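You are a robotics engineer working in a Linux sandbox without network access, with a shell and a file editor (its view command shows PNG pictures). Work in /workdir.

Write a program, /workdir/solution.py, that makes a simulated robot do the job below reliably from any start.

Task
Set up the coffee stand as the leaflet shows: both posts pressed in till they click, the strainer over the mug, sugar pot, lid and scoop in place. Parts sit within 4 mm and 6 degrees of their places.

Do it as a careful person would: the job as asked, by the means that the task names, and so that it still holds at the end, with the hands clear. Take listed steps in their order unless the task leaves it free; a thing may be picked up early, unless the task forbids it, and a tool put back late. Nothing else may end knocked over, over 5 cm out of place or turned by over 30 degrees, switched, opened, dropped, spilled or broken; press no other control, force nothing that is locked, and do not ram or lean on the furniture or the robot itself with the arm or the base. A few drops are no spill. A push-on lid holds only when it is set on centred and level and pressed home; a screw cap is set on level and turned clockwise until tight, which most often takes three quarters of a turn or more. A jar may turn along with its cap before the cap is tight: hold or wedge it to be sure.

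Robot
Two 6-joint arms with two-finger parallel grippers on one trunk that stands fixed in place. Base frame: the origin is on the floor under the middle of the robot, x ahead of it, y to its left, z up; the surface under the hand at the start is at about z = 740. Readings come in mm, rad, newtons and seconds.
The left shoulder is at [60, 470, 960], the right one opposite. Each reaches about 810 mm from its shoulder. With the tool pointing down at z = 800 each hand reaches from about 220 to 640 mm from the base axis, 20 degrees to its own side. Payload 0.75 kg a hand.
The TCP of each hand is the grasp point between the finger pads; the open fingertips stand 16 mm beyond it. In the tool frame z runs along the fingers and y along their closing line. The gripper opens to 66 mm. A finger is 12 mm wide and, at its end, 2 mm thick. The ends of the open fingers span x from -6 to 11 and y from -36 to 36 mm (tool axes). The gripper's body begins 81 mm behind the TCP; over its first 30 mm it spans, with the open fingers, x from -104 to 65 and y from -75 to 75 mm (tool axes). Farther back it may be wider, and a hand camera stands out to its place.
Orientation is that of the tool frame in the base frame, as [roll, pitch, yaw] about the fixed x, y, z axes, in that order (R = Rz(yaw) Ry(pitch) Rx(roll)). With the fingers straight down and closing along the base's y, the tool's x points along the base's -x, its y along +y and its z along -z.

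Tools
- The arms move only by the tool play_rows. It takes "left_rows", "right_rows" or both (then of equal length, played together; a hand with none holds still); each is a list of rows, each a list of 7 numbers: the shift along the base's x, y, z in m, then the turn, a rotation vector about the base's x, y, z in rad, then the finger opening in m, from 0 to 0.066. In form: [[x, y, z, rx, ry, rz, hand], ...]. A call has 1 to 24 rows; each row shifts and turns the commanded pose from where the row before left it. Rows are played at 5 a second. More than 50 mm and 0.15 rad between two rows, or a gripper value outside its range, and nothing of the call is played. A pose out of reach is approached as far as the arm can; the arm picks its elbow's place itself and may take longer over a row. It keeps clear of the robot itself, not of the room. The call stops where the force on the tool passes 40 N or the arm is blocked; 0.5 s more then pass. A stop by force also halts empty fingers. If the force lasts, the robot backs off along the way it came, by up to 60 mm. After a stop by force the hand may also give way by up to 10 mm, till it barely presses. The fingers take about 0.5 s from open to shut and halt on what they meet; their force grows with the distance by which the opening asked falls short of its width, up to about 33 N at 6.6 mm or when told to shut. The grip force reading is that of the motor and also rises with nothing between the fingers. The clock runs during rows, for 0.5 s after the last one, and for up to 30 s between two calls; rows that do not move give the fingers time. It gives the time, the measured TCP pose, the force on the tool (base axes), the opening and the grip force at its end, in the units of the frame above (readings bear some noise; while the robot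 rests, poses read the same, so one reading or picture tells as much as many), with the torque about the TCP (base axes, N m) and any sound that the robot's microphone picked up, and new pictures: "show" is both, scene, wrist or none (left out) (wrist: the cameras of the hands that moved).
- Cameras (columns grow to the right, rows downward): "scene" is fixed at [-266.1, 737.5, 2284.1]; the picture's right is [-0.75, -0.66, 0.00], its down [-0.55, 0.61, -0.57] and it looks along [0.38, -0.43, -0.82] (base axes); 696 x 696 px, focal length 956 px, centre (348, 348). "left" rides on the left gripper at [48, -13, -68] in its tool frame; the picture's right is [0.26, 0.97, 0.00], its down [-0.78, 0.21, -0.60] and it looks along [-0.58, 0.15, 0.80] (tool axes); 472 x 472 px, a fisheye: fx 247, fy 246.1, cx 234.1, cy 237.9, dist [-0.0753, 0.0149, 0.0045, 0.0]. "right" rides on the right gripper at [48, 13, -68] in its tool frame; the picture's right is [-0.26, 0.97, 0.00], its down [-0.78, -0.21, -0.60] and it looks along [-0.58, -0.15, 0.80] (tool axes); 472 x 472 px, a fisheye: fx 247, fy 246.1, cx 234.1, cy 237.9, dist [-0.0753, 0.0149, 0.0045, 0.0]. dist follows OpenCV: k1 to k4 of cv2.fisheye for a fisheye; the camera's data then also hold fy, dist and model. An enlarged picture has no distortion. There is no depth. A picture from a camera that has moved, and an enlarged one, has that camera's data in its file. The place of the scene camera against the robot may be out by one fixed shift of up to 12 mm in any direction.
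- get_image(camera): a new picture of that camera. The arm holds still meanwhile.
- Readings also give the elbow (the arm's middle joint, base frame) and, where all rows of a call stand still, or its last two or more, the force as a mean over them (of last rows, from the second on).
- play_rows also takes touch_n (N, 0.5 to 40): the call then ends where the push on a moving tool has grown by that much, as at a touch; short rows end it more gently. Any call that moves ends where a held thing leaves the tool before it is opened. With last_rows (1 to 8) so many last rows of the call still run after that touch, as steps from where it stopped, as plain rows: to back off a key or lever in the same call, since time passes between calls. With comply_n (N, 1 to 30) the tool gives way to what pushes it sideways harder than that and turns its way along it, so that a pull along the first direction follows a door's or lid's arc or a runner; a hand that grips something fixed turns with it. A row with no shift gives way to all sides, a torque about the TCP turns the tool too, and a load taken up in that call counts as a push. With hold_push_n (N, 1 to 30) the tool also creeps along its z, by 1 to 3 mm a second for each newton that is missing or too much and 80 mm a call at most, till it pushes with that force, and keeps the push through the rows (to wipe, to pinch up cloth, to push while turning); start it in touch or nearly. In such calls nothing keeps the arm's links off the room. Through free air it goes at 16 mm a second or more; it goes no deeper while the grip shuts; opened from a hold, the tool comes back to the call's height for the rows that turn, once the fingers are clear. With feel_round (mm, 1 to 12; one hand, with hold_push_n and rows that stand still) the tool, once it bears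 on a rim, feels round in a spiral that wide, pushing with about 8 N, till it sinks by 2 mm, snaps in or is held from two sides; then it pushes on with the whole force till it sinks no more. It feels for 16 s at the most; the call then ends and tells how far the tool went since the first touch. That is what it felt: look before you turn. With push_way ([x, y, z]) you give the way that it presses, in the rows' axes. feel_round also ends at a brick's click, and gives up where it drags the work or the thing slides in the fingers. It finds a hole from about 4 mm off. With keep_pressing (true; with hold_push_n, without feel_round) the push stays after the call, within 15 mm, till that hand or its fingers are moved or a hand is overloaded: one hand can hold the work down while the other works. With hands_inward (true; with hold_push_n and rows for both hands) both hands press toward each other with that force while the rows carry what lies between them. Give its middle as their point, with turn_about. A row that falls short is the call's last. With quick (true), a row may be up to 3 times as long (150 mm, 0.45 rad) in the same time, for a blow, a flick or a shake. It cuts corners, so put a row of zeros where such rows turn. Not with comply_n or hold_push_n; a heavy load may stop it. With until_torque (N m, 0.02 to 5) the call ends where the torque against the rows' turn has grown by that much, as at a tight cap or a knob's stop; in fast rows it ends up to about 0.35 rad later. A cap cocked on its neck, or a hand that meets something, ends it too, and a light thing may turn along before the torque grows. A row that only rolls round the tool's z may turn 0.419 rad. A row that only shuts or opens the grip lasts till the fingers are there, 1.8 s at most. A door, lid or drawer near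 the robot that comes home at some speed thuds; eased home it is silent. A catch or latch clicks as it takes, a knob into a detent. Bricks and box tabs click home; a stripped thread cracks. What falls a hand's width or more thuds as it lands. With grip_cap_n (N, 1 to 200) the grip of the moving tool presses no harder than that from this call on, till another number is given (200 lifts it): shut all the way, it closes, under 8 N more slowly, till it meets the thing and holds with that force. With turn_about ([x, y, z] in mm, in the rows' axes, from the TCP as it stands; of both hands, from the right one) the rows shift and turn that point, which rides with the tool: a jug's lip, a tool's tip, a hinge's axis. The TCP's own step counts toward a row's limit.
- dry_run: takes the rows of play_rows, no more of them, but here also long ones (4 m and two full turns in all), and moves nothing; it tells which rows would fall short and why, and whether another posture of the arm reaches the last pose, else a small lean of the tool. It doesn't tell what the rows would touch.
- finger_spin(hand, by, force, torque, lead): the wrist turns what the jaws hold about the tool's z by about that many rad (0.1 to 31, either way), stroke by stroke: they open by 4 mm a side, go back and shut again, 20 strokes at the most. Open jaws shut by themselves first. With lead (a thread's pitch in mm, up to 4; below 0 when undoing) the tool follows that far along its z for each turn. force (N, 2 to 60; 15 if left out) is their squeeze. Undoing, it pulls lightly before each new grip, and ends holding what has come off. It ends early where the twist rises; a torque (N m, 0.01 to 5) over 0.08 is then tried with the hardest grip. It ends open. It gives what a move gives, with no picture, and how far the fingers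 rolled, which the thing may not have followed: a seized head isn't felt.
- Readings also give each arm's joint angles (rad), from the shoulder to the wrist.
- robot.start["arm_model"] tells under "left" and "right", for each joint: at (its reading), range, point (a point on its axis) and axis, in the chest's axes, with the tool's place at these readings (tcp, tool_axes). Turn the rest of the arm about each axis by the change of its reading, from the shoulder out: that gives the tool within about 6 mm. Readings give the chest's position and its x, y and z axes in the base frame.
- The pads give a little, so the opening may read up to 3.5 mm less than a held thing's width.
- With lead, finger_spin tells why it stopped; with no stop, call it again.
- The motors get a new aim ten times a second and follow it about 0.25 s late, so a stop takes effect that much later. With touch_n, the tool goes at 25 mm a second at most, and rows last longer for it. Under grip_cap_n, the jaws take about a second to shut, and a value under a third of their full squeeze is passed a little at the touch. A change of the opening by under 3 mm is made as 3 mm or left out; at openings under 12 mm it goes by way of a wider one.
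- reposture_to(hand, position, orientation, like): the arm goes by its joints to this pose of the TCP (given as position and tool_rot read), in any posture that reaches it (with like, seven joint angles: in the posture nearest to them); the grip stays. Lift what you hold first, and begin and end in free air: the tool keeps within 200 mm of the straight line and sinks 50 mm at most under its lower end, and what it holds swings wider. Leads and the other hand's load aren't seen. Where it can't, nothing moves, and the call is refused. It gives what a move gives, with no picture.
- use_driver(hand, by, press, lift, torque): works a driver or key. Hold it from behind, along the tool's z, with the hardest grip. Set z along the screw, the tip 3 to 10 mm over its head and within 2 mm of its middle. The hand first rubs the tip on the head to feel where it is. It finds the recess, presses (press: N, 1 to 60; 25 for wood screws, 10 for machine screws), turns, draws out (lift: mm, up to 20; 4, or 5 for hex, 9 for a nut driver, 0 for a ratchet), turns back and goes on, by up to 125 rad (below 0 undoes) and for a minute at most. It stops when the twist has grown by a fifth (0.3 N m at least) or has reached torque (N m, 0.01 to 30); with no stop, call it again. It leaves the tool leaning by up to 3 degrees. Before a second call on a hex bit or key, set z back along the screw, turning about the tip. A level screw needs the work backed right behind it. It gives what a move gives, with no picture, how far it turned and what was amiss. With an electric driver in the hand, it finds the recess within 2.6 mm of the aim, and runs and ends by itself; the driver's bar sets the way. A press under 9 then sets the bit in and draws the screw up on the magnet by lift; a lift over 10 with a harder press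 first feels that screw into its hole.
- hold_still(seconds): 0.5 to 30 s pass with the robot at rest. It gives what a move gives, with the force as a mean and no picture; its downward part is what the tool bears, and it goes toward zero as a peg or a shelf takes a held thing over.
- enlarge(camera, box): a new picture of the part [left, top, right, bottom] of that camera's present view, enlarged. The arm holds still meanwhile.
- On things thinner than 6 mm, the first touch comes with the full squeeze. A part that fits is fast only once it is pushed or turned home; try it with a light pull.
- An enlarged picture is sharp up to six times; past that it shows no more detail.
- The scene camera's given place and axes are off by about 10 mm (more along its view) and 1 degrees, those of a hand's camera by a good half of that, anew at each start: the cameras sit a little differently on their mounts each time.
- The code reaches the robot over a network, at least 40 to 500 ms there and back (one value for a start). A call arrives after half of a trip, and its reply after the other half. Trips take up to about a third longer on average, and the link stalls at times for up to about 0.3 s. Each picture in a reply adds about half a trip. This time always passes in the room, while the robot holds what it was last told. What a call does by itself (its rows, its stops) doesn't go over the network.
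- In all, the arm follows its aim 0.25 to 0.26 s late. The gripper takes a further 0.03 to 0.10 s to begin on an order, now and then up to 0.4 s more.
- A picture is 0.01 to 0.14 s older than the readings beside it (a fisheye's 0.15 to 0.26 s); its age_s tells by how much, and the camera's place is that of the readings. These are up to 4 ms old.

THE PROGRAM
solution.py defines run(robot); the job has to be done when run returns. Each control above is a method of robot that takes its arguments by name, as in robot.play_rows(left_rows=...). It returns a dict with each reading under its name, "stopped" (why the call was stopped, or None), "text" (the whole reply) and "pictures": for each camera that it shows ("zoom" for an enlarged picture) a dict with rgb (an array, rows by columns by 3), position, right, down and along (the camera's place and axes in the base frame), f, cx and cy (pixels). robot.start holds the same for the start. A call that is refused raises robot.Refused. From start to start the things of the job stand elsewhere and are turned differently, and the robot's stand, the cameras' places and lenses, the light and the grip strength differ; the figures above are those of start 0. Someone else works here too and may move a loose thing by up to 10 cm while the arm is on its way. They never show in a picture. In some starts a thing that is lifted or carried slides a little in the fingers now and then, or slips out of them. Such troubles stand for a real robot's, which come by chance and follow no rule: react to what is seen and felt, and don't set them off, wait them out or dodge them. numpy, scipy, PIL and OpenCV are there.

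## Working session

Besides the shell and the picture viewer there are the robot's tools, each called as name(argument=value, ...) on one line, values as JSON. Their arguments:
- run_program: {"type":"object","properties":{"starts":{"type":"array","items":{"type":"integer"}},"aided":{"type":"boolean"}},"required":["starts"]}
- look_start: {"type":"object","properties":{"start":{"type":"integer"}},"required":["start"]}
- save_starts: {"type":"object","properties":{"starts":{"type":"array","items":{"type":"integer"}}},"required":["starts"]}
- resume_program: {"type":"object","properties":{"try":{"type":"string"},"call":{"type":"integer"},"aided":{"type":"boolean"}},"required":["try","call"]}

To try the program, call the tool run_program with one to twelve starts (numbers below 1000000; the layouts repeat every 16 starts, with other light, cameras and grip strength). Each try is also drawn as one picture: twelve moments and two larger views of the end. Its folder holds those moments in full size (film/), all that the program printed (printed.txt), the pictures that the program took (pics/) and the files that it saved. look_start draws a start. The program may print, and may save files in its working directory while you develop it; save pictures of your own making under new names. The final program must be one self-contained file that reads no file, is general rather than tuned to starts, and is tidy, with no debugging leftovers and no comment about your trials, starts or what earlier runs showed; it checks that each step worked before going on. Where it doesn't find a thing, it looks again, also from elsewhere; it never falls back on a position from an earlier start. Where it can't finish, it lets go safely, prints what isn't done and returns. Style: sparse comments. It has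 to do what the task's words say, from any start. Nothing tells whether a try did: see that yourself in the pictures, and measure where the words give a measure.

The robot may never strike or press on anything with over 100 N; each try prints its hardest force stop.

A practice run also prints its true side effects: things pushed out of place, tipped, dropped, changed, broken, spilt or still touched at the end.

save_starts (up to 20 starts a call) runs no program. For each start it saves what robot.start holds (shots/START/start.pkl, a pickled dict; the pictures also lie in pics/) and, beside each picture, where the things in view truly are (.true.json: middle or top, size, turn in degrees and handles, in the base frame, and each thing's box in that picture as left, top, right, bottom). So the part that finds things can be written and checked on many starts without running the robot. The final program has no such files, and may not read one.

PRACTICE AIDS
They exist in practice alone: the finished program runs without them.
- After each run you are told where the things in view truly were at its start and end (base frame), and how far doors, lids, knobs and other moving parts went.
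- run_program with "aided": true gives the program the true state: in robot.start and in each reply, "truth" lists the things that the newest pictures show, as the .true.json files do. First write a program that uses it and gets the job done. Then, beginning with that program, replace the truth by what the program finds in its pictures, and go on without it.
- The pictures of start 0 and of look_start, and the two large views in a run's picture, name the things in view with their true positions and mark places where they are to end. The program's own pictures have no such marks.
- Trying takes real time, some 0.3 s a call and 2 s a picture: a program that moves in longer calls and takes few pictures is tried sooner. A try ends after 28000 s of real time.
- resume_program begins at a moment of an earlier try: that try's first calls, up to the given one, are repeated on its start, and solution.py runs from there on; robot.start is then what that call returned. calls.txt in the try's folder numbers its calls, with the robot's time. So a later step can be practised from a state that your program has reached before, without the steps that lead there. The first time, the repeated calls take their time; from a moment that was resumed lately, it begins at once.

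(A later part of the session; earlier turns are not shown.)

```bash
cd /workdir && cat src/g_plan.py
```

```text
# ---------------------------------------------------------------- grips

LEANS = np.array([0, 10, 20, 28, 35, 41, 46, 51, -10, -20, -28, -35, -41, -46, -51]) * DEG
ALL_LEANS = np.r_[LEANS, np.array([62, 75, 90, 110, 130, -62, -75, -90, -110, -130]) * DEG]
HAND_CORNERS = np.vstack([list(itertools.product(*limits.T)) for limits in HAND_BOXES])
HAND_PROBES = np.array([(x, y, -72) for x in (-26, 26) for y in range(-77, 78, 22)] + [(x, y, -93) for y in (-24, 0, 24)
                       for x in (-50, -72, -94, -116)] + [(x, y, -68) for x in (45, 67) for y in (-25, 0, 25)], np.float32)


class Grip:
    """The tool's pose in a part's frame, the width there, the opening to come with, and the way back till clear."""

    def __init__(self, G, width, opening, cost, standoff):
        self.G, self.width, self.opening, self.cost, self.standoff = G, width, opening, cost, standoff


def pinches(kind, centre, closing, down, width, depth, cost=0.0, leans=LEANS, spare=8.0, askew=0):
    """Grips across width whose fingertips reach depth past the centre, the tool leaning about the closing line.

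    With askew there are also grips tipped sideways by that many degrees, which right the part as they shut."""
    grips, opening, centre = [], min(OPEN, width + 2 * spare), np.array(centre, float)
    for lean, flip in itertools.product(leans, (1, -1)):
        y, z = flip * closing, rotv(closing * lean) @ down
        reach = min(TIP, (depth - 5 * abs(math.sin(lean))) / max(math.cos(lean), 1e-3))
        G = pose(np.array([np.cross(y, z), y, z]).T, centre + z * (reach - TIP) - 2 * np.cross(y, z))
        P = apply(inv(G), kind.cloud)
        free = finger_gap(np.vstack([P, P + 12 * Z]), opening).min() > 2 and finger_gap(P, width).min() > -2.5
        if reach > -1 and free and body_gap(P).min() > 8:
            lane = (np.abs(P[:, 0]) < 25) & (np.abs(P[:, 1]) < opening / 2 + 15)
            standoff = max(30.0, TIP + 14 - P[lane, 2].min())
            grips.append(Grip(G, width, opening, cost, standoff))
            for tip in (askew, -askew) if askew and abs(lean) < 0.85 else ():
                swing = pose(rotv(np.cross(closing, down) * tip * DEG), centre - 1.5 * down) @ pose(p=-centre)
                grips.append(Grip(swing @ G, width, opening, cost + 2.5, standoff))
    return grips


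def around(degrees):
    return rot_z(degrees * DEG)[:, 0]


@functools.lru_cache(None)
def grips_of(kind, astray=False):
    pinch, sets = functools.partial(pinches, kind), []
    if kind is MUG:
        sets = [pinch(42 * Z, around(a), -Z, 55.5, 15, abs(a) / 150, ALL_LEANS) for a in range(-60, 61, 15)]
        sets += [pinch(26.6 * around(a) + 50 * Z, around(a), -Z, 3, 7, 2, spare=7) for a in range(-45, 226, 15)]
    elif kind is POT:
        sets = [pinch(33 * Z, X, -Z, 49, 14, 0, ALL_LEANS, askew=10), pinch((23.4, 0, 41), X, -Z, 2.5, 7, 2, spare=7)]
    elif kind is LID:
        sets = [pinch(21 * Z, X, -Z, 15.8, 6, 0, ALL_LEANS, 7, 14)]
    elif kind is POST:
        sets = [pinch(z * Z, X, -Z, 17.2, 16, cost, ALL_LEANS) for z, cost in ((116, 0), (132, 0.3))]
        sets += [pinch(z * Z, X, Y, 17.2, 8, 0.8) for z in (80, 115)]
    elif kind is SCOOP:
        rolls = ((0, 5.2, 7), (12, 4.6, 5), (-12, 4.6, 5), (22, 3.7, 4.5), (-22, 3.7, 4.5), (32, 2.6, 4), (-32, 2.6, 4))
        sets = [pinch(z * Z, around(a + b), around(a + b + 90), 12, depth, abs(z - 45) / 60 + (a / 18) ** 2, spare=spare)
                for z in (12, 32, 45, 58) for a, depth, spare in rolls for b in (0, 180)]
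        sets += [pinch(50 * Z, around(a + b), around(a + b + 90), 12, 7, 0.3, leans=np.array([0, 20, 35, 46, 56, -20, -35, -46, -56]) * DEG)
                 for a in range(45, 136, 15) for b in (0, 180)]
        sets += [pinch(89 * Z, X, -Z, 30, 12, 0.3, LEANS[np.abs(LEANS) < 0.75])]
        sets += [pinch(89 * Z, rot_y(a * DEG)[:, 0], side * Y, 30, 5.2, 1.5 + (side < 0), spare=7)
                 for a in (0, 20, -20, 40, -40, 55, -55) for side in (1, -1)]
    elif kind is YOKE:
        sets = [pinch(33.3 * around(a) + 6 * Z, around(a), -Z, 11.5, 4, 0.2 + abs(a - 90) / 60) for a in (90, 65, 115, 50, 130)]
        sets += [pinch((x, 0, 6), Y, -Z, 32, 4, (x - 50) / 50) for x in (54, 66)] + [pinch((51.8, 0, 6), X, -Z, 48.5, 4, 0.3)]
    elif kind is STRAINER:
        sets = [pinch((0, -62, 5.3), rot_y(a * DEG)[:, 0], -rot_y(a * DEG)[:, 2], 11.9, 12, abs(a) / 40, ALL_LEANS)
                for a in (0, 15, -15, 30, -30, 45, -45)]
    return sum(sets, []) + (rescue_grips(kind) if astray else [])


def rescue_grips(kind):
    """Further grips, for a part that has fallen."""
    pinch, sets, leans = functools.partial(pinches, kind), [], np.r_[LEANS, 58 * DEG, -58 * DEG]
    if kind is MUG:
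        sets = [pinch(14 * Z, around(a), Z, 55, 15, 1 + abs(a) / 150) for a in range(-45, 46, 15)]
    elif kind is POT:
        sets = [pinch(13 * Z, X, Z, 48.5, 14, 1)]
    elif kind is LID:
        sets = [pinch(6.9 * Z, X, -tipped(136), 50, 11, 1, leans)]
    elif kind is POST:
        sets = [pinch(z * Z, X, Y, 17.2, 4.5, 1.2 + abs(z - 95) / 40, spare=6) for z in (50, 75, 100, 132)]
    elif kind is SCOOP:
        sets = [pinch(z * Z, around(a), around(a + 90), 12, 4.5, 2, spare=5) for z in (20, 45) for a in range(0, 360, 20)]
    elif kind is STRAINER:
        sets = [pinch((0, -64, 5.3), rot_y(a * DEG)[:, 0], -rot_y(a * DEG)[:, 2], 11.9, 5, 1 + abs(math.sin(a * DEG)), leans, 6)
                for a in (0, 40, -40, 55, -55, 68, -68, 80, -80, 160, -160, 180)]
    return sum(sets, [])


@functools.lru_cache(None)
def pin_grips():
    """Grips on a post's pin with the fingertips just over its shoulder."""
    return pinches(POST, (SHOULDER + 6) * Z, X, -Z, 9.8, 5, -1.5)


def symmetries(kind):
    count = kind.fold or 36
    return np.array([pose(rot_z(2 * PI * k / count)) for k in range(count)])


# ---------------------------------------------------------------- room to move

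def headroom(tools, opening):
    """How high the fingertips and the rest of the hand stay over the table."""
    up, height = tools[..., 2, :3], tools[..., 2, 3] - TABLE_Z
    tips = np.minimum(7.9 * up[..., 0], -2.2 * up[..., 0]) - np.abs(up[..., 1]) * (opening / 2 + 1) + TIP * up[..., 2]
    return height + tips, height + (up @ HAND_CORNERS.T).min(-1)


def strain(arm, tools):
    """What these tool poses cost the arm; inf where it cannot work."""
    q = arm.solve(tools)
    cost = ((np.maximum(1.05 - q[..., 2], 0) / 0.36) ** 2 + 0.15 * q[..., 3] ** 2 + 1.6 * (1 + tools[..., 2, 2])
            + (np.maximum(0.75 - q[..., 4], 0) / 0.4) ** 2 + (np.maximum(np.abs(q[..., 5]) - 2.2, 0) / 0.6) ** 2
            + (np.maximum(q[..., 4] - 1.85, 0) / 0.3) ** 2)
    return np.where(within(q, np.array([0.1, 0.05, 0.14, 0.2, 0.07, 0.17])), cost, np.inf)


class Room:
    """The obstacles as points."""

    def __init__(self, points):
        self.points, self.tree = points, cKDTree(points)

    def heights(self):
        heights = np.full((256, 400), TABLE_Z - 9, np.float32)
        np.maximum.at(heights, self.cells(self.points), self.points[:, 2])
        return cv2.dilate(heights, cv2.getStructuringElement(cv2.MORPH_CROSS, (3, 3)))

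    @staticmethod
    def cells(P):
        return np.clip(P[..., 0] / 4, 0, 255).astype(int), np.clip(P[..., 1] / 4 + 200, 0, 399).astype(int)

    def blocked(self, tools):
        """A quick test of many tool poses for those whose hand is plainly in something."""
        P = HAND_PROBES @ tools[:, :3, :3].transpose(0, 2, 1) + tools[:, None, :3, 3]
        return (P[..., 2] < self.heights[self.cells(P)] + 6).any(1)

    def hand_gap(self, arm, q, opening):
        """The least room left around the fingers and, with an allowance, around the hand and forearm."""
        _, joints, T = arm.frames(q + arm.offsets)
        P = apply(inv(T), self.points[self.tree.query_ball_point(apply(T, -90 * Z), 175)])
        gap = min(40.0, finger_gap(P, opening).min(), body_gap(P).min() - 7) if len(P) else 40.0
        forearm = np.linspace(joints[2], joints[3], 10)
        return min(gap, self.tree.query(forearm, distance_upper_bound=100)[0].min() - 38)

    def gap(self, arm, q, opening, load=None):
        """The same in travel, where the table and the load count too."""
        T = arm.tool_at(q)
        gap = min(self.hand_gap(arm, q, opening), *headroom(T, opening))
        if load is not None:
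            P = apply(T, load)
            gap = min(gap, self.tree.query(P, distance_upper_bound=40)[0].min(), P[:, 2].min() - TABLE_Z)
        return gap


def find_way(world, arm, goal):
    """The lowest free joint path to goal: up, across and down. What is held upright stays so."""
    room, held = world.room(), arm.held
    load = apply(held.T, held.kind.cloud[::len(held.kind.cloud) // 250 + 1]) if held else None
    opening = arm.opening if held else max(arm.opening, arm.grip)
    A, B = arm.tool, arm.tool_at(goal)
    count = math.ceil(max(np.abs(goal - arm.q) * [600, 600, 500, 200, 200, 130]) / 16) + 2
    joints = np.linspace(arm.q, goal, count)
    across = np.array([arm.tool_at(q) for q in joints])
    wrists = across[:, :3, 3] - HAND * across[:, :3, 2]
    upright = held and max(tilt_of(A @ held.T), tilt_of(B @ held.T)) < 0.3
    if upright:
        ups = np.linspace((A @ held.T)[:3, 2], (B @ held.T)[:3, 2], count)
        across = np.array([pose(turn_between((T @ held.T)[:3, 2], unit(up)) @ T[:3, :3]) for T, up in zip(across, ups)])
    ends = [room.gap(arm, q, opening, load) for q in (arm.q, goal)]
    best = (-np.inf, None)
    for level in (0, 800, 825, 855, 890, 930, 970, 1010, 1060, 1120, 1180):
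        heights = np.linspace(max(A[2, 3], level), max(B[2, 3], level), count)
        if level and level < min(A[2, 3], B[2, 3]):
            continue
        up, down = np.arange(A[2, 3], heights[0] - 1, 15), np.arange(B[2, 3], heights[-1] - 1, 15)[::-1]
        k = np.r_[[0] * len(up), np.arange(count), [count - 1] * len(down)].astype(int)
        T, W = across[k], wrists[k] - arm.shoulder
        W[:, 2] = np.r_[up, heights, down] - HAND * T[:, 2, 2] - arm.shoulder[2]
        W[:, :2] *= np.minimum(1, np.sqrt(np.maximum(599 ** 2 - W[:, 2] ** 2, 1)) / np.hypot(W[:, 0], W[:, 1]))[:, None]
        T[:, :3, 3] = arm.shoulder + W + HAND * T[:, :3, 2]
        path = arm.solve(T)
        path[:, 3:] = joints[k, 3:] + wrap(path[:, 3:] - joints[k, 3:])
        path = np.clip(path, np.minimum(LOW, arm.q), np.maximum(HIGH, arm.q))
        if np.isnan(path).any() or np.abs(np.diff(path, axis=0)).max() > 0.6:
            continue
        gaps = np.array([room.gap(arm, q, opening, load) for q in path])
        first, last = len(up), len(up) + count - 1
        run = np.arange(len(path)) * min(5.0, 0.3 * (norm(B[:3, 3] - A[:3, 3]) + 100 * norm(between(A, B)[3:])) / count)
        need = np.minimum(20, np.minimum(min(gaps[first], 20) + run - run[first], min(gaps[last], 20) + run[last] - run)) - 3
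        need[:first + 1], need[last:] = min(ends[0], 9) - 3, min(ends[1], 9) - 3
        spare = (gaps - need).min()
        if spare >= 0:
            return path[1:]
        best = max(best, (spare if gaps[first + 1:last].min(initial=9) > 4 else -np.inf, path[1:]), key=lambda b: b[0])
    if best[0] < -9:
        raise Setback("no free way for the %s arm" % arm.side)
    return best[1]


# ---------------------------------------------------------------- routes

REGRIP = 3.0


class Spot:
    """A place for a part, given in its support's frame; depth is how far the part sinks into it."""

    def __init__(self, seat, support=None, depth=0.0, toll=0.0, clicks=False, rest=None):
        self.seat, self.support, self.depth, self.toll, self.clicks, self.rest = seat, support, depth, toll, clicks, rest

    @property
    def T(self):
        return self.support.T @ self.seat if self.support else self.seat

    @property
    def lift(self):
        return self.depth + (14 if self.depth else 24)

    @property
    def exit(self):
        return self.lift * Z

    @property
    def guides(self):
        """The things by which the spot is aimed at."""
        return [thing for thing in (self.support.support, self.support) if thing] if self.support else []

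    def turns(self, toll):
        return [Spot(self.seat @ pose(rot_z(a * DEG)), self.support, self.depth, toll) for a in range(15, 360, 15)]

    def holds(self, thing, mm=3.5, degrees=5.5):
        if thing.holder or any(known.T is None for known in (thing, *self.guides)):
            return False
        T, fold = inv(self.T) @ thing.T, thing.kind.fold
        twist = abs(wrap(yaw_of(T) * fold)) / max(1, fold)
        return norm(T[:3, 3]) < mm and tilt_of(T) < 5 * DEG and twist < degrees * DEG


class Bridge(Spot):
    """The yoke's place, on the shoulders of the two posts as they stand."""

    def __init__(self, base, posts):
        super().__init__(np.eye(4), base, 14.0)
        self.posts = posts

    @property
    def T(self):
        a, b = (apply(post.T, (SHOULDER + 8) * Z) for post in self.posts)
        return flat_pose(*((a + b) / 2 - 8 * Z), math.atan2(b[1] - a[1], b[0] - a[0]))

    @property
    def guides(self):
        return [self.support] + self.posts


class Cradle(Spot):
    """The strainer's place: in the yoke's ring, facing the same way as the base."""

    def __init__(self, base, yoke):
        super().__init__(pose(p=YOKE_TOP * Z), yoke, SOCK)
        self.base = base

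    @property
    def T(self):
        return flat_pose(*super().T[:3, 3], yaw_of(self.base.T))

    @property
    def guides(self):
        return [self.base, self.support]


class Stroke(Spot):
    """A place behind a thing for the foot of a held post, which from there draws the thing along by pull."""

    def __init__(self, thing, foot, pull, toll):
        super().__init__(inv(thing.T) @ pose(p=foot), thing, toll=toll)
        self.pull = pull

    @property
    def T(self):
        return pose(p=(*super().T[:2, 3], TABLE_Z + 3.5))

    @property
    def exit(self):
        return self.pull


def strokes(world, thing):
    """Ways to rake a thing to where a hand can take it."""
    room, cloud, grips = world.room(thing), thing.cloud, grips_of(thing.kind, thing.astray)
    ground, centre, pulls = cKDTree(room.points[:, :2]), cloud.mean(0), []
    for way in map(around, range(0, 360, 15)):
        lane = cloud[np.abs((cloud - centre) @ np.cross(Z, way)) < 12]
        foot = centre + way * (((lane - centre) @ way).min() - 17)
        askew = thing.kind in (SCOOP, POST) and abs(way @ thing.T[:3, 2]) > 0.45
        for length in range(15, 130, 15):
            swept = np.vstack([cloud + way * length, foot - 8 * way, foot + way * length])
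            if askew or ground.query(swept[:, :2])[0].min() < 12:
                break
            pulls.append((foot, way, length))
    if not pulls:
        return []
    spots = [Spot(shifted(thing.T, way * length)) for _, way, length in pulls]
    tools = np.array([s.T for s in spots])[:, None, None] @ symmetries(thing.kind)[:, None] @ np.array([g.G for g in grips])
    costs = grip_costs(world, room, spots, tools, grips).min((0, 2, 3))
    return [Stroke(thing, foot, way * (length + 6), max(costs[k - 1:k + 1]) + length / 40)
            for k, (foot, way, length) in enumerate(pulls) if length > 15 and np.isfinite(costs[k - 1:k + 1]).all()]


def table_spots(world, thing, room, rests):
    """Free places on the table, at several yaws, where the thing can be left in one of these ways."""
    kind = thing.kind
    if not rests:
        return []
    grid = np.array(list(itertools.product(range(270, 640, 25), range(-330, 440, 25))), float)
    free = cKDTree(room.points[:, :2]).query(grid)[0] - norm(np.ptp(kind.hull @ rests[0][:2, :3].T, axis=0)) / 2.3
    reach = np.array([np.linalg.norm(grid - arm.shoulder[:2], axis=1) for arm in world.arms])
    merit = np.where(free > 18, np.minimum(free, 60), -np.inf)
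    places = []
    for far in (reach.max(0), reach.max(0), reach.max(0), np.maximum(reach[0], 430), np.maximum(reach[1], 430)):
        score = merit - 0.5 * far - 0.05 * np.linalg.norm(grid - thing.middle[:2], axis=1)
        if np.isfinite(score.max()):
            places.append(grid[score.argmax()])
            merit[np.linalg.norm(grid - places[-1], axis=1) < 80] = -np.inf
    spots = []
    for place, rest in itertools.product(places[::len(rests) // 8 + 1], rests):
        upset = not any(rest is proper for proper in kind.rests)
        for yaw in kind.yaws(rest, 30):
            T = flat_pose(*place, 0, yaw) @ rest
            T = shifted(T, np.r_[place - apply(T, kind.mid)[:2], 0])
            spots.append(Spot(T, toll=2.0 * upset, rest=None if upset else rest))
    return spots


def grip_costs(world, room, spots, tools, grips, held=False):
    """For each arm, spot, symmetry and grip: the cost of coming, gripping and lifting there.

    If the thing is held, that is the last grip, and may be opened a little over the table."""
    width, standoff, price = np.array([((g.opening + g.width) / 2, g.standoff, g.cost) for g in grips]).T
    tips, body = headroom(tools, width)
    if held:
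        short = np.clip(-tips[..., -1], 0, 9)
        tips[..., -1] += short
        body[..., -1] += short
    cost = np.full((2, *tips.shape), np.inf, np.float32)
    n, s, k = np.nonzero((tips > -1) & (body > 11) & (tools[..., 2, 2] < 0.1))
    poses = np.repeat(tools[None, n, s, k], 3, 0)
    poses[1, :, :3, 3] -= poses[1, :, :3, 2] * standoff[k, None]
    poses[2, :, :3, 3] += np.array([spot.exit for spot in spots])[n]
    for a, arm in enumerate(world.arms):
        i = np.flatnonzero(np.linalg.norm(poses[0, :, :3, 3] - HAND * poses[0, :, :3, 2] - arm.shoulder, axis=1) < 600)
        i = i[~room.blocked(poses[0, i]) & ~room.blocked(poses[1, i])]
        cost[a, n[i], s[i], k[i]] = strain(arm, poses[:, i]).max(0)
    return cost + (price / 2 + 0.06 * np.maximum(22 - body, 0)).astype(np.float32)


class Leg:
    """One carry: an arm takes a part at the tool pose pick and leaves it at spot, with the tool at drop.

    The cost and the stances (arm, joints, opening) are those of the whole route that it begins."""

    def __init__(self, arm, grip, pick, spot, drop, cost, stances):
        self.arm, self.grip, self.pick, self.spot, self.drop = arm, grip, pick, spot, drop
        self.cost, self.stances = cost, stances

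    def passes(self, points):
        room = Room(points)
        return all(room.hand_gap(*stance) > 6 for stance in self.stances)


def find_route(world, room, thing, goals, stops, shunned, grips=None, least_gap=2.5):
    """The first leg of the cheapest chain of carries that brings the thing to a goal, with new grips at stops."""
    grips = list(grips or grips_of(thing.kind, thing.astray))
    count = len(grips)
    if thing.holder:
        grips.append(Grip(inv(thing.T), thing.grip.width, thing.grip.opening, 0, thing.grip.standoff))
    spots = [Spot(thing.pose, None, thing.depth)] + goals + stops
    tools = np.array([s.T for s in spots])[:, None, None] @ symmetries(thing.kind)[:, None] @ np.array([g.G for g in grips])
    cost = grip_costs(world, room, spots, tools, grips, bool(thing.holder))
    for arm, T in shunned:
        cost[world.arms.index(arm)] += 3 * (np.abs(tools - T) < [0.2, 0.2, 0.2, 25]).all((-1, -2))
    checked = {}
    if thing.holder:
        held = world.arms.index(thing.holder), 0, 0, count
        cost[:, 0] = np.inf
        cost[held], checked[held] = 0, []
    least, tolls = cost.min(2), np.array([s.toll for s in spots], np.float32)
    used = np.flatnonzero(np.isfinite(least).sum(1).max(0) > 1)
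    fresh = np.where(used == count, np.inf, 0).astype(np.float32)
    for _ in range(600 if len(used) else 0):
        table = least[:, :, used]
        values = [np.where((np.arange(len(spots)) - 1) % len(spots) < len(goals), tolls, np.inf)]
        for _ in range(3 if stops else 0):
            onward = (table + values[-1][:, None]).min(1, keepdims=True) + fresh
            values.append(np.minimum(values[-1], (table + onward).min((0, 2)) + tolls + REGRIP))
            values[-1][0] = np.inf
        chain, node, total = [], 0, None
        while not 0 < node <= len(goals):
            arrive = table + values.pop()[:, None]
            options = table[:, node] + arrive.min(1) + (fresh if node else 0)
            a, k = np.unravel_index(options.argmin(), options.shape)
            if not np.isfinite(options[a, k]):
                return None
            total, after = total or float(options[a, k]), arrive[a, :, k].argmin()
            chain += [(a, n, cost[a, n, :, used[k]].argmin(), used[k]) for n in (node, after)]
            node = after
        if all(index in checked for index in chain):
            start, end = chain[:2]
            leg = Leg(world.arms[start[0]], grips[start[3]], tools[start[1:]], spots[end[1]], tools[end[1:]], total,
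                      sum((checked[index] for index in chain), []))
            leg.gap = least_gap  # dbg
            return leg
        for index in set(chain) - set(checked):
            a, n, _, k = index
            arm, T, grip = world.arms[a], tools[index[1:]], grips[k]
            poses = [shifted(T, -T[:3, 2] * grip.standoff * part) for part in (0, 0.5, 1)] + [shifted(T, spots[n].exit)]
            checked[index] = [(arm, q, grip.opening) for q in arm.solve(np.array(poses))]
            gap = min(room.hand_gap(*stance) for stance in checked[index])
            cost[index] += 0.15 * max(12 - gap, 0) if gap > least_gap else np.inf
            least[a, n, k] = cost[a, n, :, k].min()
    return None
```

```bash
cd /workdir && sed -n 1,330p src/h_job.py
```

```text
# ---------------------------------------------------------------- the job

# Where the left hand stands to look over the table: x, y, z, heading, lean and roll. The right one mirrors it.
LOOKOUTS = [(300, 400, 1070, 0, -5, 0), (510, 390, 1040, -25, 5, 25), (450, 150, 1020, -20, 0, -10), (270, 130, 1040, -45, -8, 10)]
FURTHER_LOOKOUTS = [(580, 260, 1000, 10, 15, 0), (540, 520, 1020, -50, 0, 0), (330, 0, 990, -20, 15, 0), (300, 330, 1020, -90, 0, 30)]
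# Shifts for new tries at a hole: along the line of sight, where a picture tells least, and across it.
ASIDE = np.array([(0, 0, 0), (0, 0, 0), (-1.6, 0, 0), (1.6, 0, 0), (0, 1.3, 0), (0, -1.3, 0), (-3.3, 0, 0), (3.3, 0, 0)])


class Stuck(Exception):
    """A step cannot be done."""


class NoRoute(Stuck):
    """No chain of carries leads there, as things stand."""


class Job:
    def __init__(self, robot):
        self.arms = [Arm(robot, side) for side in ("left", "right")]
        self.world = World(self.arms)
        self.shunned, self.troubles = [], {}

    @contextlib.contextmanager
    def attempt(self):
        """Ends at a setback, which the next attempt is to make good."""
        try:
            yield
        except Setback as setback:
            note("SETBACK", setback)
            if isinstance(setback, Lost):
                self.forget(setback.thing)

    def lookout(self, arm, place):
        x, y, z, heading, lean, roll = place
        R = rot_z(-arm.sign * heading * DEG) @ rot_y(-lean * DEG) @ DOWN @ rot_z(arm.sign * roll * DEG)
        return arm.solve(pose(R, (x, -arm.sign * y, z)))

    def finger_view(self, arm):
        return arm.shoot(apply(arm.tool, [p for side in (1, -1) for p in finger_corners(arm.opening, side, -8, 30)]))

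    def survey(self):
        """Looks over the table from above, calibrating each camera by its fingers on the way."""
        w, views = self.world, []
        for arm in self.arms * 2:
            if np.abs(arm.q - PARK).max() > 0.1:
                with self.attempt():
                    arm.send([arm.aim + arm.inverse(shifted(arm.read, max(0.0, 1060 - arm.read[2, 3]) * Z)) - arm.q])
                with self.attempt():
                    arm.resync(PARK)
        for arm in self.arms:
            wide, close = [], []
            for k, place in enumerate(LOOKOUTS):
                arm.grip = 30 if k == 1 else OPEN
                arm.go(np.linspace(arm.q, self.lookout(arm, place), 8)[1:], rest=4)
                wide.append(arm.shoot())
                if k < 2:
                    close.append(self.finger_view(arm))
            arm.go(np.linspace(arm.q, PARK, 8)[1:])
            balance_white(arm, wide)
            for view in close:
                view.develop()
                w.sight_fingers(view)
            views += wide
        w.find_all(views)

    # ------------------------------------------------------------ going and looking

    def park(self, arm):
        if np.abs(arm.q - PARK).max() > 0.1:
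            arm.go(find_way(self.world, arm, PARK), rest=0)
            arm.resync(PARK)

    def travel(self, arm, T):
        q = arm.solve(T)
        if not within(q):
            raise Setback("the %s arm cannot reach that far" % arm.side)
        self.park(self.arms[arm is self.arms[0]])
        arm.go(find_way(self.world, arm, q), rest=4)
        self.world.drift(arm)

    def above(self, arm, T, heights):
        """The first of these heights over T that the arm reaches with room to spare."""
        room = self.world.room()
        for height in heights:
            U = shifted(T, height * Z)
            if np.isfinite(strain(arm, U)) and room.hand_gap(arm, arm.solve(U), arm.grip) > 8:
                return U
        return T

    def frame(self, arm, *clouds, margin=8.0):
        P = np.vstack(clouds)
        return arm.shoot(np.vstack([P + d for d in np.vstack([np.eye(3), -np.eye(3)]) * margin]))

    def check_scene(self, view, *but):
        """Looks anew for each thing in the view that is not where it was."""
        w = self.world
        for thing in w.known(*but, w.leaflet, w.beaker):
            if not thing.holder and view.inside(view.project(thing.middle), 25) and w.sight(view, thing) is False:
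                if thing.quality < 0.3 and not thing.support:
                    w.look_for(thing, [view], thing.middle, 1.3)

    def forget(self, thing):
        """Gives up a thing's place, or the belief that it is in the hand."""
        arm = thing.holder
        if thing.T is not None:
            thing.last = Spot(thing.pose)
        thing.T = thing.holder = thing.support = None
        thing.depth, thing.astray = 0.0, thing in self.world.parts
        if arm:
            arm.held = None
            with contextlib.suppress(Setback):
                arm.set_grip(thing.grip.opening, 3)
                arm.glide(arm.tool @ pose(p=-thing.grip.standoff * Z))

    def stands(self):
        """The free hands' lookouts."""
        return [(arm, arm.tool_at(self.lookout(arm, place))) for arm in self.arms for place in LOOKOUTS + FURTHER_LOOKOUTS
                if not arm.held]

    def seats(self, thing):
        """The holes and recesses that may have caught a lost part."""
        w, goal = self.world, thing.goal
        seats = [goal] if goal and all(guide.T is not None for guide in goal.guides) else []
        return seats + (w.sockets(w.base, w.block) if thing.kind in (POST, SCOOP) else [])

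    def search(self, thing):
        """Looks over the table for a thing whose place is not known. A part has to be seen close up from two sides."""
        w, stands, close = self.world, self.stands(), []
        inquiry = Inquiry(w, thing, self.seats(thing))
        point = apply(thing.last.T, thing.kind.mid) if thing.last else np.array([500, 0, TABLE_Z])
        while stands:
            arm, T = stands.pop(np.argmin([oversight(T, point) for _, T in stands]))
            with self.attempt():
                arm.grip = OPEN
                self.travel(arm, T)
                view = arm.shoot()
                self.check_scene(view)
                if thing not in w.parts:
                    if w.look_for(thing, [view], least=1.2):
                        return
                elif inquiry.consider([view], False):
                    close = [self.frame(arm, apply(inquiry.guess[0], thing.kind.hull), margin=22)] + close[:2]
                    votes = sorted(inquiry.consider(close, True) + [0, 0])
                    if votes[-2] > (0.3 if len(stands) > 11 else 0.2):
                        thing.astray = True
                        return inquiry.conclude(close)
                    if votes[-1] > 0.3:
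                        point = apply(inquiry.guess[0], thing.kind.mid)
        thing.last = None

    def locate(self, *needed):
        """Searches for these things, where they are not known, and for whatever has gone missing."""
        for thing in self.world.things:
            if thing.T is None and (thing.last or thing in needed):
                self.search(thing)
            if thing.T is None and thing in needed:
                raise Stuck("the %s is nowhere to be seen" % thing.name)

    def watch(self, arm, thing, margin):
        """A close look at a thing that is about to be taken."""
        w, before = self.world, thing.T
        view = self.frame(arm, thing.cloud, margin=margin)
        if thing is w.scoop and not thing.support and margin > 5:
            w.turn_over(view, thing)
        seen = w.sight(view, thing, least=0.5 if margin > 5 else 0.35)
        if seen is False and (thing.support or not w.look_for(thing, [view, arm.shoot()], thing.middle, 1.25)):
            raise Lost(thing)
        if seen and thing.kind.handle:
            w.aim_handle(thing, [view])
        change = between(before, thing.T)
        if norm(change[:3]) > 25 or (thing.kind.fold and norm(change[3:]) > 0.25):
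            raise Replan("the %s lies elsewhere" % thing.name)

    def watch_held(self, arm, view):
        """Updates where the held thing sits in the fingers."""
        w, thing = self.world, arm.held
        for slack, gate in ((0.15, 12), (1.5, 30), (12, 40)):
            w.slacken(thing, slack * np.array([0.4, 0.08, 0.5, 0.004, 0.015, 0.005]))
            if w.sight(view, thing, gate=gate) is not False:
                break

    # ------------------------------------------------------------ taking and leaving

    def take(self, thing, leg):
        """Brings the fingers round the thing, guided by the hand's camera, and shuts them."""
        w, arm, grip = self.world, leg.arm, leg.grip
        local = inv(thing.T) @ leg.pick

        def target(back):
            return thing.T @ local @ pose(p=-back * Z)

        arm.grip = grip.opening
        self.travel(arm, self.above(arm, target(grip.standoff), (80, 55, 30)))
        self.check_scene(arm.shoot(), thing)
        self.watch(arm, thing, 20)
        self.travel(arm, target(grip.standoff))
        self.watch(arm, thing, 8)
        try:
            arm.settle(target(grip.standoff), near=1.5, tilt=0.03)
            arm.glide(target(7), touch_n=15)
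            self.watch(arm, thing, 5)
            arm.settle(target(5), near=1.2, tilt=0.05)
            arm.close_in(target(0))
            if norm(between(arm.tool, target(0))[:3]) > 2:
                arm.close_in(target(-0.5))
            note("  at", between(arm.tool, target(0))[:3], arm.force)
            arm.set_grip(0, 5)
            if abs(arm.opening - grip.width + 1) > 4 or arm.opening < 0.3:
                raise Setback("the fingers shut to %.0f mm on the %s" % (arm.opening, thing.name))
        except Setback:
            arm.set_grip(grip.opening, 3)
            arm.glide(arm.tool @ pose(p=-grip.standoff * Z))
            raise
        if thing.rest is HANGING:
            w.put(w.beaker, flat_pose(*thing.T[:2, 3], TABLE_Z), (1, 1, 1, 0.01, 0.01, 0.01), BEAKER.rests[0], by=arm)
        T = inv(arm.tool) @ thing.T
        T[1, 3] -= (T @ local)[1, 3]
        w.put(thing, T, np.full(6, 1e-3), holder=arm)
        w.slacken(thing, (1.3, 0.7, 1.3, 0.04, 0.035, 0.04))
        arm.held, arm.width, thing.grip = thing, arm.opening, grip

    def pick(self, thing, leg):
        arm, lift = leg.arm, Spot(thing.T, None, thing.depth).lift
        self.take(thing, leg)
        thing.depth = 0.0
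        arm.glide(shifted(arm.tool, lift * Z), 8)
        self.watch_held(arm, self.frame(arm, thing.cloud))

    def place(self, thing, leg):
        w, arm, spot = self.world, leg.arm, leg.spot
        twist = inv(spot.T) @ leg.drop @ thing.T

        def target(up):
            return shifted(spot.T @ twist, up * Z) @ inv(thing.T)

        def look(wide=False):
            ring = apply(spot.T, [(x, y, spot.depth) for x in (-40, 40) for y in (-40, 40)])
            low = thing.cloud[thing.cloud[:, 2] < thing.cloud[:, 2].min() + (70 if thing.kind is POST else 110)]
            view = arm.shoot() if wide else self.frame(arm, low, ring)
            self.watch_held(arm, view)
            for guide in spot.guides:
                if w.sight(view, guide) is False and wide and guide.quality < 0.3 and guide in (w.base, w.block):
                    raise Lost(guide)

        self.travel(arm, self.above(arm, target(spot.lift), (30, 15)))
        if spot.support:
            look(True)
            look()
            if isinstance(spot, Stroke):
                return self.draw(arm, thing, spot, target, look)
            if spot.depth > 20:
                arm.settle(target(spot.depth + 9), thing.T[:3, 3], 1.5)
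                look()
            self.insert(arm, thing, spot, target, look)
        else:
            view = arm.shoot()
            self.check_scene(view)
            self.watch_held(arm, self.frame(arm, thing.cloud))
            low = max(-0.5, -headroom(target(0), arm.opening)[0])
            arm.settle(target(low + 4.5), thing.T[:3, 3], 2.0, 0.025)
            arm.close_in(target(low), thing.T[:3, 3])
        self.let_go(arm, spot)

    def insert(self, arm, thing, spot, target, look):
        """Lowers the held thing into its spot. Where it stands up on the rim, it is lifted and tried a little aside."""
        def height():
            return thing.pose[2, 3] - spot.T[2, 3]

        entry, tilt = min(spot.depth, 20), 0.012 if thing.kind is YOKE else 0.025
        sight = (thing.pose - arm.tool @ arm.camera)[:2, 3]
        for aside in ASIDE @ rot_z(math.atan2(sight[1], sight[0])).T:
            arm.settle(shifted(target(entry + 9), aside), thing.T[:3, 3], 3.0, tilt)
            look()
            for up in (5.5, 3):
                arm.close_in(shifted(target(entry + up), aside), thing.T[:3, 3], 0.7)
                note("  stair", height() - entry, (thing.pose[:3, 3] - spot.T[:3, 3] - aside)[:2])
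            look()
            foot = thing.T[:3, 3]
            if norm((thing.pose[:3, 3] - spot.T[:3, 3] - aside)[:2]) > 0.9:
                arm.close_in(shifted(target(entry + 1.7), aside), foot, 0.7)
                note("  stair", height() - entry, (thing.pose[:3, 3] - spot.T[:3, 3] - aside)[:2])
            arm.close_in(shifted(target(entry - 5), aside), foot)
            note("entry", height() - entry, (thing.pose[:3, 3] - spot.T[:3, 3])[:2], arm.force)
            if height() < entry - 2.3:
                down = shifted(target(0), (thing.pose[:3, 3] - spot.T[:3, 3]) * [1, 1, 0])
                arm.follow(arm.line(shifted(down, -1.5 * Z)), 4, 2)
                note("down", height(), arm.force)
                if height() > 2.2 and thing.kind is STRAINER:
                    arm.close_in(down, foot)
                elif height() > 2.2 and thing.kind is not POST:
                    arm.press(down, foot, -6 * Z)
                    note("pressed", height(), arm.force)
                if height() < (5.5 if thing.kind in (POST, STRAINER) else 2.8):
                    break
            if thing.fast:
                break
            arm.inch(foot, (entry + 9 - height()) * Z)
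        else:
            arm.glide(shifted(arm.tool, 15 * Z))
            raise Setback("the %s does not go in" % thing.name)
        if spot.clicks and not thing.fast:
            self.push_home(arm, thing, down, (11, 16, 22))
        arm.relax()
        look()
        note("seen", between(spot.T, thing.pose) * [1, 1, 1, 57, 57, 57])

    def push_home(self, arm, post, T, forces):
        """Presses the post in with growing force till it clicks, or slides in the fingers."""
        for force in forces:
            stopped = arm.press(T, post.T[:3, 3], -force * Z)
            note("press", force, arm.tool[2, 3] - T[2, 3], arm.force, stopped, post.fast)
            if post.fast or stopped or arm.tool[2, 3] < T[2, 3] - 5:
                break

    def draw(self, arm, post, stroke, target, look):
        """Lowers the post's foot behind a thing and pulls that along."""
        w, thing, foot, way = self.world, stroke.support, post.T[:3, 3], unit(stroke.pull)
        arm.settle(target(10), foot, 2.0, 0.025)
        look()
        for up in (4, 0):
            arm.close_in(target(up), foot, 0.7)
        start = post.pose[:3, 3]
        arm.follow(arm.line(shifted(target(0), stroke.pull)), 5, 3, touch_n=20)
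        note("drawn", post.pose[:3, 3] - start, post.pose[2, 3] - TABLE_Z, arm.force)
        drawn = max(0.0, (post.pose[:3, 3] - start) @ way - 10)
        w.put(thing, shifted(thing.T, way * drawn), (8, 8, 1, 0.01, 0.01, 0.3), thing.rest, by=arm)
        arm.glide(shifted(arm.tool, 30 * Z - 10 * way), 8)
```

```bash
cd /workdir && sed -n 330,575p src/h_job.py; cat dev/mk.sh dev/dbg.py dev/drop.py
```

```text
        arm.glide(shifted(arm.tool, 30 * Z - 10 * way), 8)
        w.look_for(thing, [self.frame(arm, thing.cloud, margin=35)], thing.middle, 1.25)

    def let_go(self, arm, spot):
        w, thing = self.world, arm.held
        T, grip = thing.pose, thing.grip
        arm.held = None
        arm.set_grip(grip.opening, 4)
        thing.depth, thing.astray = spot.depth, not spot.support and spot.rest is None
        doubt = np.array([1, 1, 1, 0.03, 0.03, 0.04]) * (1 + 2 * thing.astray)
        w.put(thing, spot.T if thing.fast else T, doubt, spot.rest, support=spot.support, by=arm)
        thing.level()
        arm.glide(arm.tool @ pose(p=-grip.standoff * Z), 8, 4)
        view = self.frame(arm, thing.cloud, margin=25)
        for guide in spot.guides:
            w.sight(view, guide)
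        if spot.support and not thing.fast:
            thing.seat = settled(thing.seat, inv(spot.support.T) @ spot.T)
        if w.sight(view, thing) is False and not thing.fast:
            raise Lost(thing)

    def press_again(self, post):
        """Presses on the shoulder of a post that stands in its hole but has not clicked."""
        w = self.world
        leg = find_route(w, w.room(post), post, [post.goal], [], self.shunned, pin_grips() + grips_of(POST))
        if not leg:
            raise NoRoute("no hand gets at the post to press it")
        self.shunned.append((leg.arm, leg.pick))
        self.take(post, leg)
        self.push_home(leg.arm, post, shifted(leg.arm.tool, -3 * Z), (13, 19, 25, 31))
        leg.arm.relax()
        self.watch_held(leg.arm, self.frame(leg.arm, post.cloud))
        self.let_go(leg.arm, post.goal)

    # ------------------------------------------------------------ routes

    def stops(self, thing, room):
        """Where the thing may wait between two grips."""
        w, upset = self.world, thing.astray and thing.rest is None
        stops = table_spots(w, thing, room, thing.kind.rests + thing.kind.falls * upset)
        if thing.kind is STRAINER and w.beaker.T is not None:
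            stops += Spot(pose(p=BEAKER_TOP * Z), w.beaker, SOCK).turns(0)
        if thing.kind is POST:
            stops += w.sockets(w.base, w.block)
        if thing.kind is SCOOP:
            stops += [turn for spot in w.sockets(w.base, w.block) for turn in spot.turns(0.5)[::2]]
        return stops

    def plan(self, thing, goals, without=()):
        """The first leg of a route to one of the goals, or None."""
        room = self.world.room(thing, *without)
        route = functools.partial(find_route, self.world, room, thing, shunned=self.shunned)
        leg = route(goals, [])
        if not goals or (leg and leg.cost < REGRIP + 0.3 + min(goal.toll for goal in goals)):
            return leg
        stops = self.stops(thing, room)
        if thing.kind.fold == 1 and thing.goal in goals:
            stops += thing.goal.turns(0)
        upset = thing.astray and thing.goal in goals and tilt_of(thing.pose) > 100 * DEG
        brinks = table_spots(self.world, thing, room, thing.kind.brinks * upset)
        for gap in (2.5, -3) if thing.tight or thing.holder else (2.5,):
            leg = route(goals, stops, least_gap=gap) or leg or (route(brinks, stops, least_gap=gap) if brinks else None)
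            if leg:
                return leg
        return None

    def carry(self, thing, goals):
        """Takes the thing to one of the goals, by as many legs and new tries as that needs."""
        for tried in range(16):
            with self.attempt():
                self.locate(thing, *(guide for goal in goals for guide in goal.guides))
                if thing.fast or (tried and any(goal.holds(thing) for goal in goals)):
                    return
                leg, held = self.plan(thing, goals), bool(thing.holder)
                if not leg:
                    raise NoRoute("no hand can bring the %s there" % thing.name)
                try:
                    (self.place if held else self.pick)(thing, leg)
                except Setback as setback:
                    if not isinstance(setback, (Replan, Lost)):
                        self.shunned.append((leg.arm, leg.drop if held else leg.pick))
                    raise
                if held and leg.spot in goals:
                    return
        raise Stuck("the %s did not get there" % thing.name)

    def places_aside(self, other, leg):
        """The stops at which the other thing leaves the leg's route free."""
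        return [spot for spot in self.stops(other, self.world.room(other)) if leg.passes(apply(spot.T, other.kind.cloud))]

    def make_room(self, thing):
        """Moves one or two other loose parts aside, if that opens a route for the thing."""
        ends = thing.middle, thing.goal.T[:3, 3]
        gaps = {part: min(norm((part.middle - end)[:2]) for end in ends) for part in self.world.parts
                if part is not thing and part.T is not None and not part.done and not part.fast}
        loose = sorted((part for part in gaps if gaps[part] < 320), key=gaps.get)[:4]
        if not loose or not self.plan(thing, [thing.goal], loose):
            return False
        for group in [*itertools.combinations(loose, 1), *itertools.combinations(loose, 2)]:
            leg = self.plan(thing, [thing.goal], group)
            for other in group if leg else ():
                places = self.places_aside(other, leg) if not leg.passes(other.cloud) else []
                if places and self.plan(other, places):
                    self.carry(other, places)
                    return True
        return False

    def rake(self, thing):
        """Draws a thing that no hand can take into reach, with a loose post for a rake."""
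        w = self.world
        if thing.cloud[:, 2].min() > TABLE_Z + 5 or self.plan(thing, self.stops(thing, w.room(thing))):
            return False
        goals = strokes(w, thing)
        legs = {post: self.plan(post, goals) for post in w.posts if post is not thing and post.T is not None and not post.fast}
        post = min(filter(legs.get, legs), key=lambda post: legs[post].cost, default=None)
        if post:
            self.carry(post, goals)
            leg = self.plan(thing, [thing.goal])
            self.carry(post, (leg and self.places_aside(post, leg)) or w.sockets(w.block, w.base))
        return bool(post)

    def open_route(self, thing):
        """Moves other parts aside, failing that lets the hand pass closer, and failing that rakes."""
        if self.make_room(thing):
            return True
        tight, thing.tight = thing.tight, True
        return not tight or self.rake(thing)

    def set_down(self):
        """Frees the hands: to a proper stop if they can, else onto whatever lies below."""
        for arm in self.arms:
            if arm.held:
                with contextlib.suppress(Stuck):
                    self.carry(arm.held, self.stops(arm.held, self.world.room()))
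            if arm.held:
                room, P = self.world.room(), arm.held.cloud
                drop = (P[:, 2] - np.maximum(room.heights[room.cells(P)], TABLE_Z)).min()
                with self.attempt():
                    arm.glide(shifted(arm.tool, -max(0, min(drop, *headroom(arm.tool, arm.opening))) * Z), 8)
            if arm.held:
                self.forget(arm.held)

    # ------------------------------------------------------------ the steps

    def steps(self):
        """The leaflet's steps, as a part and its goal."""
        w, floor, left = self.world, BASE_TOP - RECESS, self.arms[0].shoulder
        yield w.mug, Spot(flat_pose(*MUG_SPOT, floor), w.base, RECESS)
        yield w.pot, Spot(flat_pose(*POT_SPOT, floor), w.base, RECESS)
        yield w.lid, Spot(flat_pose(0, 0, POT_TOP - LID_PLUG), w.pot, LID_PLUG)
        yield w.scoop, Spot(flat_pose(*SCOOP_SPOT, BASE_TOP - SCOOP_HOLE), w.base, SCOOP_HOLE)
        self.locate(w.base)
        holes, posts = [Spot(flat_pose(*hole, BASE_TOP - PEG), w.base, PEG, clicks=True) for hole in POST_SPOTS], list(w.posts)
        for hole in sorted(holes, key=lambda hole: -norm(hole.T[:3, 3] - left)):
            posts.sort(key=lambda post: (not hole.holds(post, 8), any(other.holds(post, 8) for other in holes),
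                                         np.inf if post.T is None else norm(post.middle - left)))
            yield posts.pop(0), hole
        yield w.yoke, Bridge(w.base, w.posts)
        yield w.strainer, Cradle(w.base, w.yoke)

    def finish(self, thing):
        """Works at one step till the part is seen in its place."""
        for tried in range(8):
            with self.attempt():
                self.locate(thing, *thing.goal.guides)
                if thing.done and (tried > 2 or thing.goal.holds(thing, 6, 3.5)):
                    return
                try:
                    if thing.goal.clicks and not thing.fast and thing.goal.holds(thing, 6):
                        self.press_again(thing)
                    else:
                        self.carry(thing, [thing.goal])
                except NoRoute:
                    if thing.holder:
                        self.set_down()
                    elif not self.open_route(thing):
                        raise
        if not thing.done:
            raise Stuck("it would not stay in its place")

    def inspect(self):
        """Looks at the stand with each hand, and gives up the place of a part that neither sees there."""
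        w = self.world
        misses = {part: 0 for part in w.parts if part.done}
        for arm in self.arms if misses else ():
            with self.attempt():
                arm.grip = OPEN
                self.travel(arm, min((T for other, T in self.stands() if other is arm), key=lambda T: oversight(T, w.base.middle)))
                view = self.frame(arm, w.base.cloud, *(part.cloud for part in misses), margin=15)
                w.sight(view, w.base)
                for part in misses:
                    seen = w.sight(view, part)
                    misses[part] += -1 if seen else seen is False and part.quality < 0.3
        for part in misses:
            if misses[part] > 0:
                self.forget(part)

    def work(self):
        self.survey()
        for _ in range(3):
            for thing, goal in self.steps():
                thing.goal = goal
                if not thing.done and all(guide.goal.holds(guide, 6) for guide in goal.guides if guide.goal):
                    try:
                        self.finish(thing)
                        note("=====", thing.name)
                    except Stuck as stuck:
                        note("=====", thing.name, stuck)
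                        self.troubles[thing] = stuck
                        self.set_down()
            self.inspect()
            if all(part.done for part in self.world.parts):
                return

    def withdraw(self):
        self.set_down()
        for arm in self.arms * 2:
            with self.attempt():
                self.park(arm)


def oversight(T, point):
    """How far a point lies from the middle of what a hand at the lookout T sees."""
    return norm((apply(T, (-80, 0, 280)) - point)[:2])


def settled(seat, spot):
    """Where a part comes to rest in its spot when it is let go: level and at its height."""
    T = inv(spot) @ seat
    return spot @ flat_pose(*np.clip(T[:2, 3], -1.5, 1.5), 0, yaw_of(T))


def run(robot):
    job = Job(robot)
    try:
        job.work()
    except (Setback, Stuck) as trouble:
        print("Stopped:", trouble)
    job.withdraw()
    for part in job.world.parts:
        if not part.done:
            print("Not done: the %s (%s)" % (part.name, job.troubles.get(part, "it was not seen in its place")))
cd /workdir; cat src/*.py dev/dbg.py $* > solution.py; python3 -c "import ast;ast.parse(open('solution.py').read())"


# ======== debugging wrapper
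import pickle, time as _time, traceback
np.set_printoptions(suppress=True, linewidth=250, precision=1)
_S = dict(clock=0.0, calls=0, snaps=[], truth={}, pic=None, replies=[])
_NAMES={'stand base':'base','coffee scoop':'scoop','enamel mug':'mug','sugar pot':'pot','sugar pot lid':'lid','ring yoke':'yoke','flannel strainer':'strainer','turned post':'post','strainer beaker':'beaker','yoke rest':'rest','peg block':'block'}
def note(*a):
    line = ' '.join((f'{x:.1f}' if isinstance(x, float) else str(x)).replace('\n', ' | ') for x in a)
    with open('log.txt', 'a') as f: f.write(f"{_S['clock']:6.1f} #{_S['calls']} {line}\n")
    if line.startswith('====='): print(f"{_S['clock']:.0f}", line[6:], end='; ')
class _Robot:
    def __init__(s, r): s._r = r; s.start = r.start; s.Refused = r.Refused
    def __getattr__(s, n):
        f = getattr(s._r, n)
        def g(**k):
            try: rep = f(**k)
            except Exception as e:
                note('REFUSED', n, e); raise
            if _S['calls'] > globals().get('MAXCALLS', 1100): raise RuntimeError('too many calls')
            _S['calls'] += 1; _S['clock'] = rep.get('clock', _S['clock'])
            if rep.get('truth'): _S['truth'] = rep['truth']
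            if rep.get('stopped'): note('STOP', n, rep['stopped'])
            for l in rep['text'].split('\n'):
                if any(x in l for x in ('sound', 'heard', 'thud', 'click', 'reach')): note('TEXT', l[:200])
            _S['replies'].append((n, k, {a: b for a, b in rep.items() if a != 'pictures'}, {c: {a: b for a, b in p.items() if a != 'rgb'} for c, p in (rep.get('pictures') or {}).items()}))
            return rep
        return g
_view_init = View.__init__
def _vi(s, p, a):
    _view_init(s, p, a); s.call = _S['calls']; s.truth = _S['truth']
View.__init__ = _vi
def _state(w):
    return dict(P=w.P.astype(np.float32), arms=[(a.offsets.copy(), a.camera.copy(), a.white, a.q.copy(), a.opening, a.grip) for a in w.arms],
                things={t.name: (t.T, t.rest, t.holder and t.holder.side, t.support and t.support.name, t.seat, t.depth) for t in w.things})
def _err(view, t):
    c = [x for x in view.truth if _NAMES.get(x['name']) == t.name.split('_')[0]]
    if not c or t.T is None: return ''
    m = apply(t.pose, {'mug': (0, -10, 28), 'strainer': (0, -24, -24)}.get(t.name, t.kind.mid)); x = min(c, key=lambda x: norm(m - x['centre']))
    return f"err{m - x['centre']} true{x['centre']} yaw{x['yaw']:.0f}/{yaw_of(t.pose) / DEG:.0f} tilt{x['tilt']}/{tilt_of(t.pose) / DEG:.0f}"
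_sight = World.sight
def _si(w, view, t, *a, **k):
    st = _state(w); A = inv(view.arm.tool_at(view.q)) @ t.T if not t.holder else t.T
    r = _sight(w, view, t, *a, **k)
    B = inv(view.arm.tool_at(view.q)) @ t.T if not t.holder else t.T; d = between(A, B); R = view.tool[:3, :3]
    _S['snaps'].append((view.call, t.name, view.arm.side, view.q, view.opening, view.f, view.centre, st, t.fit.T, r))
    note(f"   see {t.name}{'*' * bool(t.holder)} p{view.call} {r} q{t.fit.quality:.2f} c{t.fit.cover:.0f} d{R @ d[:3]}{R @ d[3:] / DEG}", _err(view, t))
    return r
World.sight = _si
_consider = Inquiry.consider
def _co(q, views, close):
    t0 = _time.process_time(); t = q.thing
    _S.setdefault('inq', []).append(dict(name=t.name, state=_state(q.world), close=close, guess=q.guess, last=t.last and t.last.T, truth=views[0].truth,
        spots=[(s.T, s.support.name, s.depth) for s in q.spots], views=[(v.call, v.arm.side, v.q, v.opening, v.f, v.centre) for v in views]))
    r = _consider(q, views, close)
    tr = [(x['centre'], x['tilt']) for x in views[0].truth if _NAMES.get(x['name']) == t.name.split('_')[0]]
    note(f"  INQ{len(_S['inq']) - 1} {t.name} {'close' if close else 'wide'} p{views[0].call}", *[f"{m:.2f}{np.round(v, 2).tolist()}{apply(g[0], t.kind.mid).round()}t{tilt_of(g[0]) / DEG:.0f}" for m, v, g in q.results[:2]], 'true', tr, f'[{_time.process_time() - t0:.0f}s]')
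    return r
Inquiry.consider = _co
def _wrap(cls, name, fmt):
    f = getattr(cls, name)
    def g(*a, **k):
        t = _time.process_time(); r = f(*a, **k); note(fmt(r, *a, **k), f'[{_time.process_time() - t:.1f}s]'); return r
    setattr(cls, name, g)
_wrap(World, 'find', lambda r, w, t, *a, **k: f"  find {t.name} {r}")
_wrap(Job, 'plan', lambda r, j, t, *a, **k: f"PLAN {t.name} " + ('none' if not r else f"{r.arm.side} cost{r.cost:.1f} w{r.grip.width} gc{r.grip.cost:.1f} lean{math.acos(-r.pick[2, 2]) / DEG:.0f}>{math.acos(-r.drop[2, 2]) / DEG:.0f} to {r.spot.support and r.spot.support.name}{r.spot.T[:3, 3]}"))
for _n in ('make_room', 'rake', 'open_route'): _wrap(Job, _n, lambda r, j, t, _n=_n: f'REMEDY {_n} {t.name} {r}')
_wrap(Arm, 'settle', lambda r, a, T, p=(0, 0, 0), *x, **k: f"  settle {apply(T, p) - apply(a.tool, p)}{between(a.tool, T)[3:] / DEG} f{a.force}")
_wrap(Arm, 'set_grip', lambda r, a, o, *x, **k: f"  grip {o} -> {a.opening:.1f} f{a.force}")
_run = run
def run(robot):
    try: _run(_Robot(robot))
    except Exception: note(traceback.format_exc()); print(traceback.format_exc()[-600:])
    finally: pickle.dump(_S, open('dbg.pkl', 'wb'))


# ======== practice: let go of parts on purpose in mid-carry
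_D = dict(armed=False, done=set(), rng=None, k=None)
_place = Job.place
def _pl(j, t, leg):
    if _D['rng'] is None: _D['rng'] = np.random.default_rng(int(abs(j.arms[0].robot.start['left_position'][0]) * 1000) + SEED)
    if t.name not in _D['done'] and t.name.split('_')[0] in DROPS and (leg.spot is t.goal or _D['rng'].random() < 0.5):
        _D['armed'] = True
    try: return _place(j, t, leg)
    finally: _D['armed'] = False
Job.place = _pl
_send, _row = Arm.send, Arm.row
def _sn(a, aims, rest=0, **k):
    if not (_D['armed'] and a.held and len(aims) >= 2 and _D['rng'].random() < (0.6 if len(aims) > 5 else 0.4)): return _send(a, aims, rest, **k)
    t, n = a.held, int(_D['rng'].integers(1, len(aims)))
    _D['armed'] = False; _D['done'].add(t.name); _D['k'] = n
    try: _send(a, aims[:n + 3], 2, **k)
    except Lost: pass
    _D['k'] = None; a.set_aim(a.q)
    note('DROP', t.name, n, 'of', len(aims), t.middle)
    raise Lost(t)
def _rw(a, T):
    if _D['k'] is not None:
        _D['k'] -= 1
        if _D['k'] < 0: a.grip = min(OPEN, a.width + 9)
    return _row(a, T)
Arm.send, Arm.row = _sn, _rw
_search = Job.search
def _se(j, t):
    _search(j, t)
    tr = [x for x in _S['truth'] if _NAMES.get(x['name']) == t.name.split('_')[0]]
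    note('DROP found', t.name, None if t.T is None else (t.middle.round(), t.T[2, :3].round(2), t.support and t.support.name), [(x['centre'], x['tilt']) for x in tr])
Job.search = _se
```

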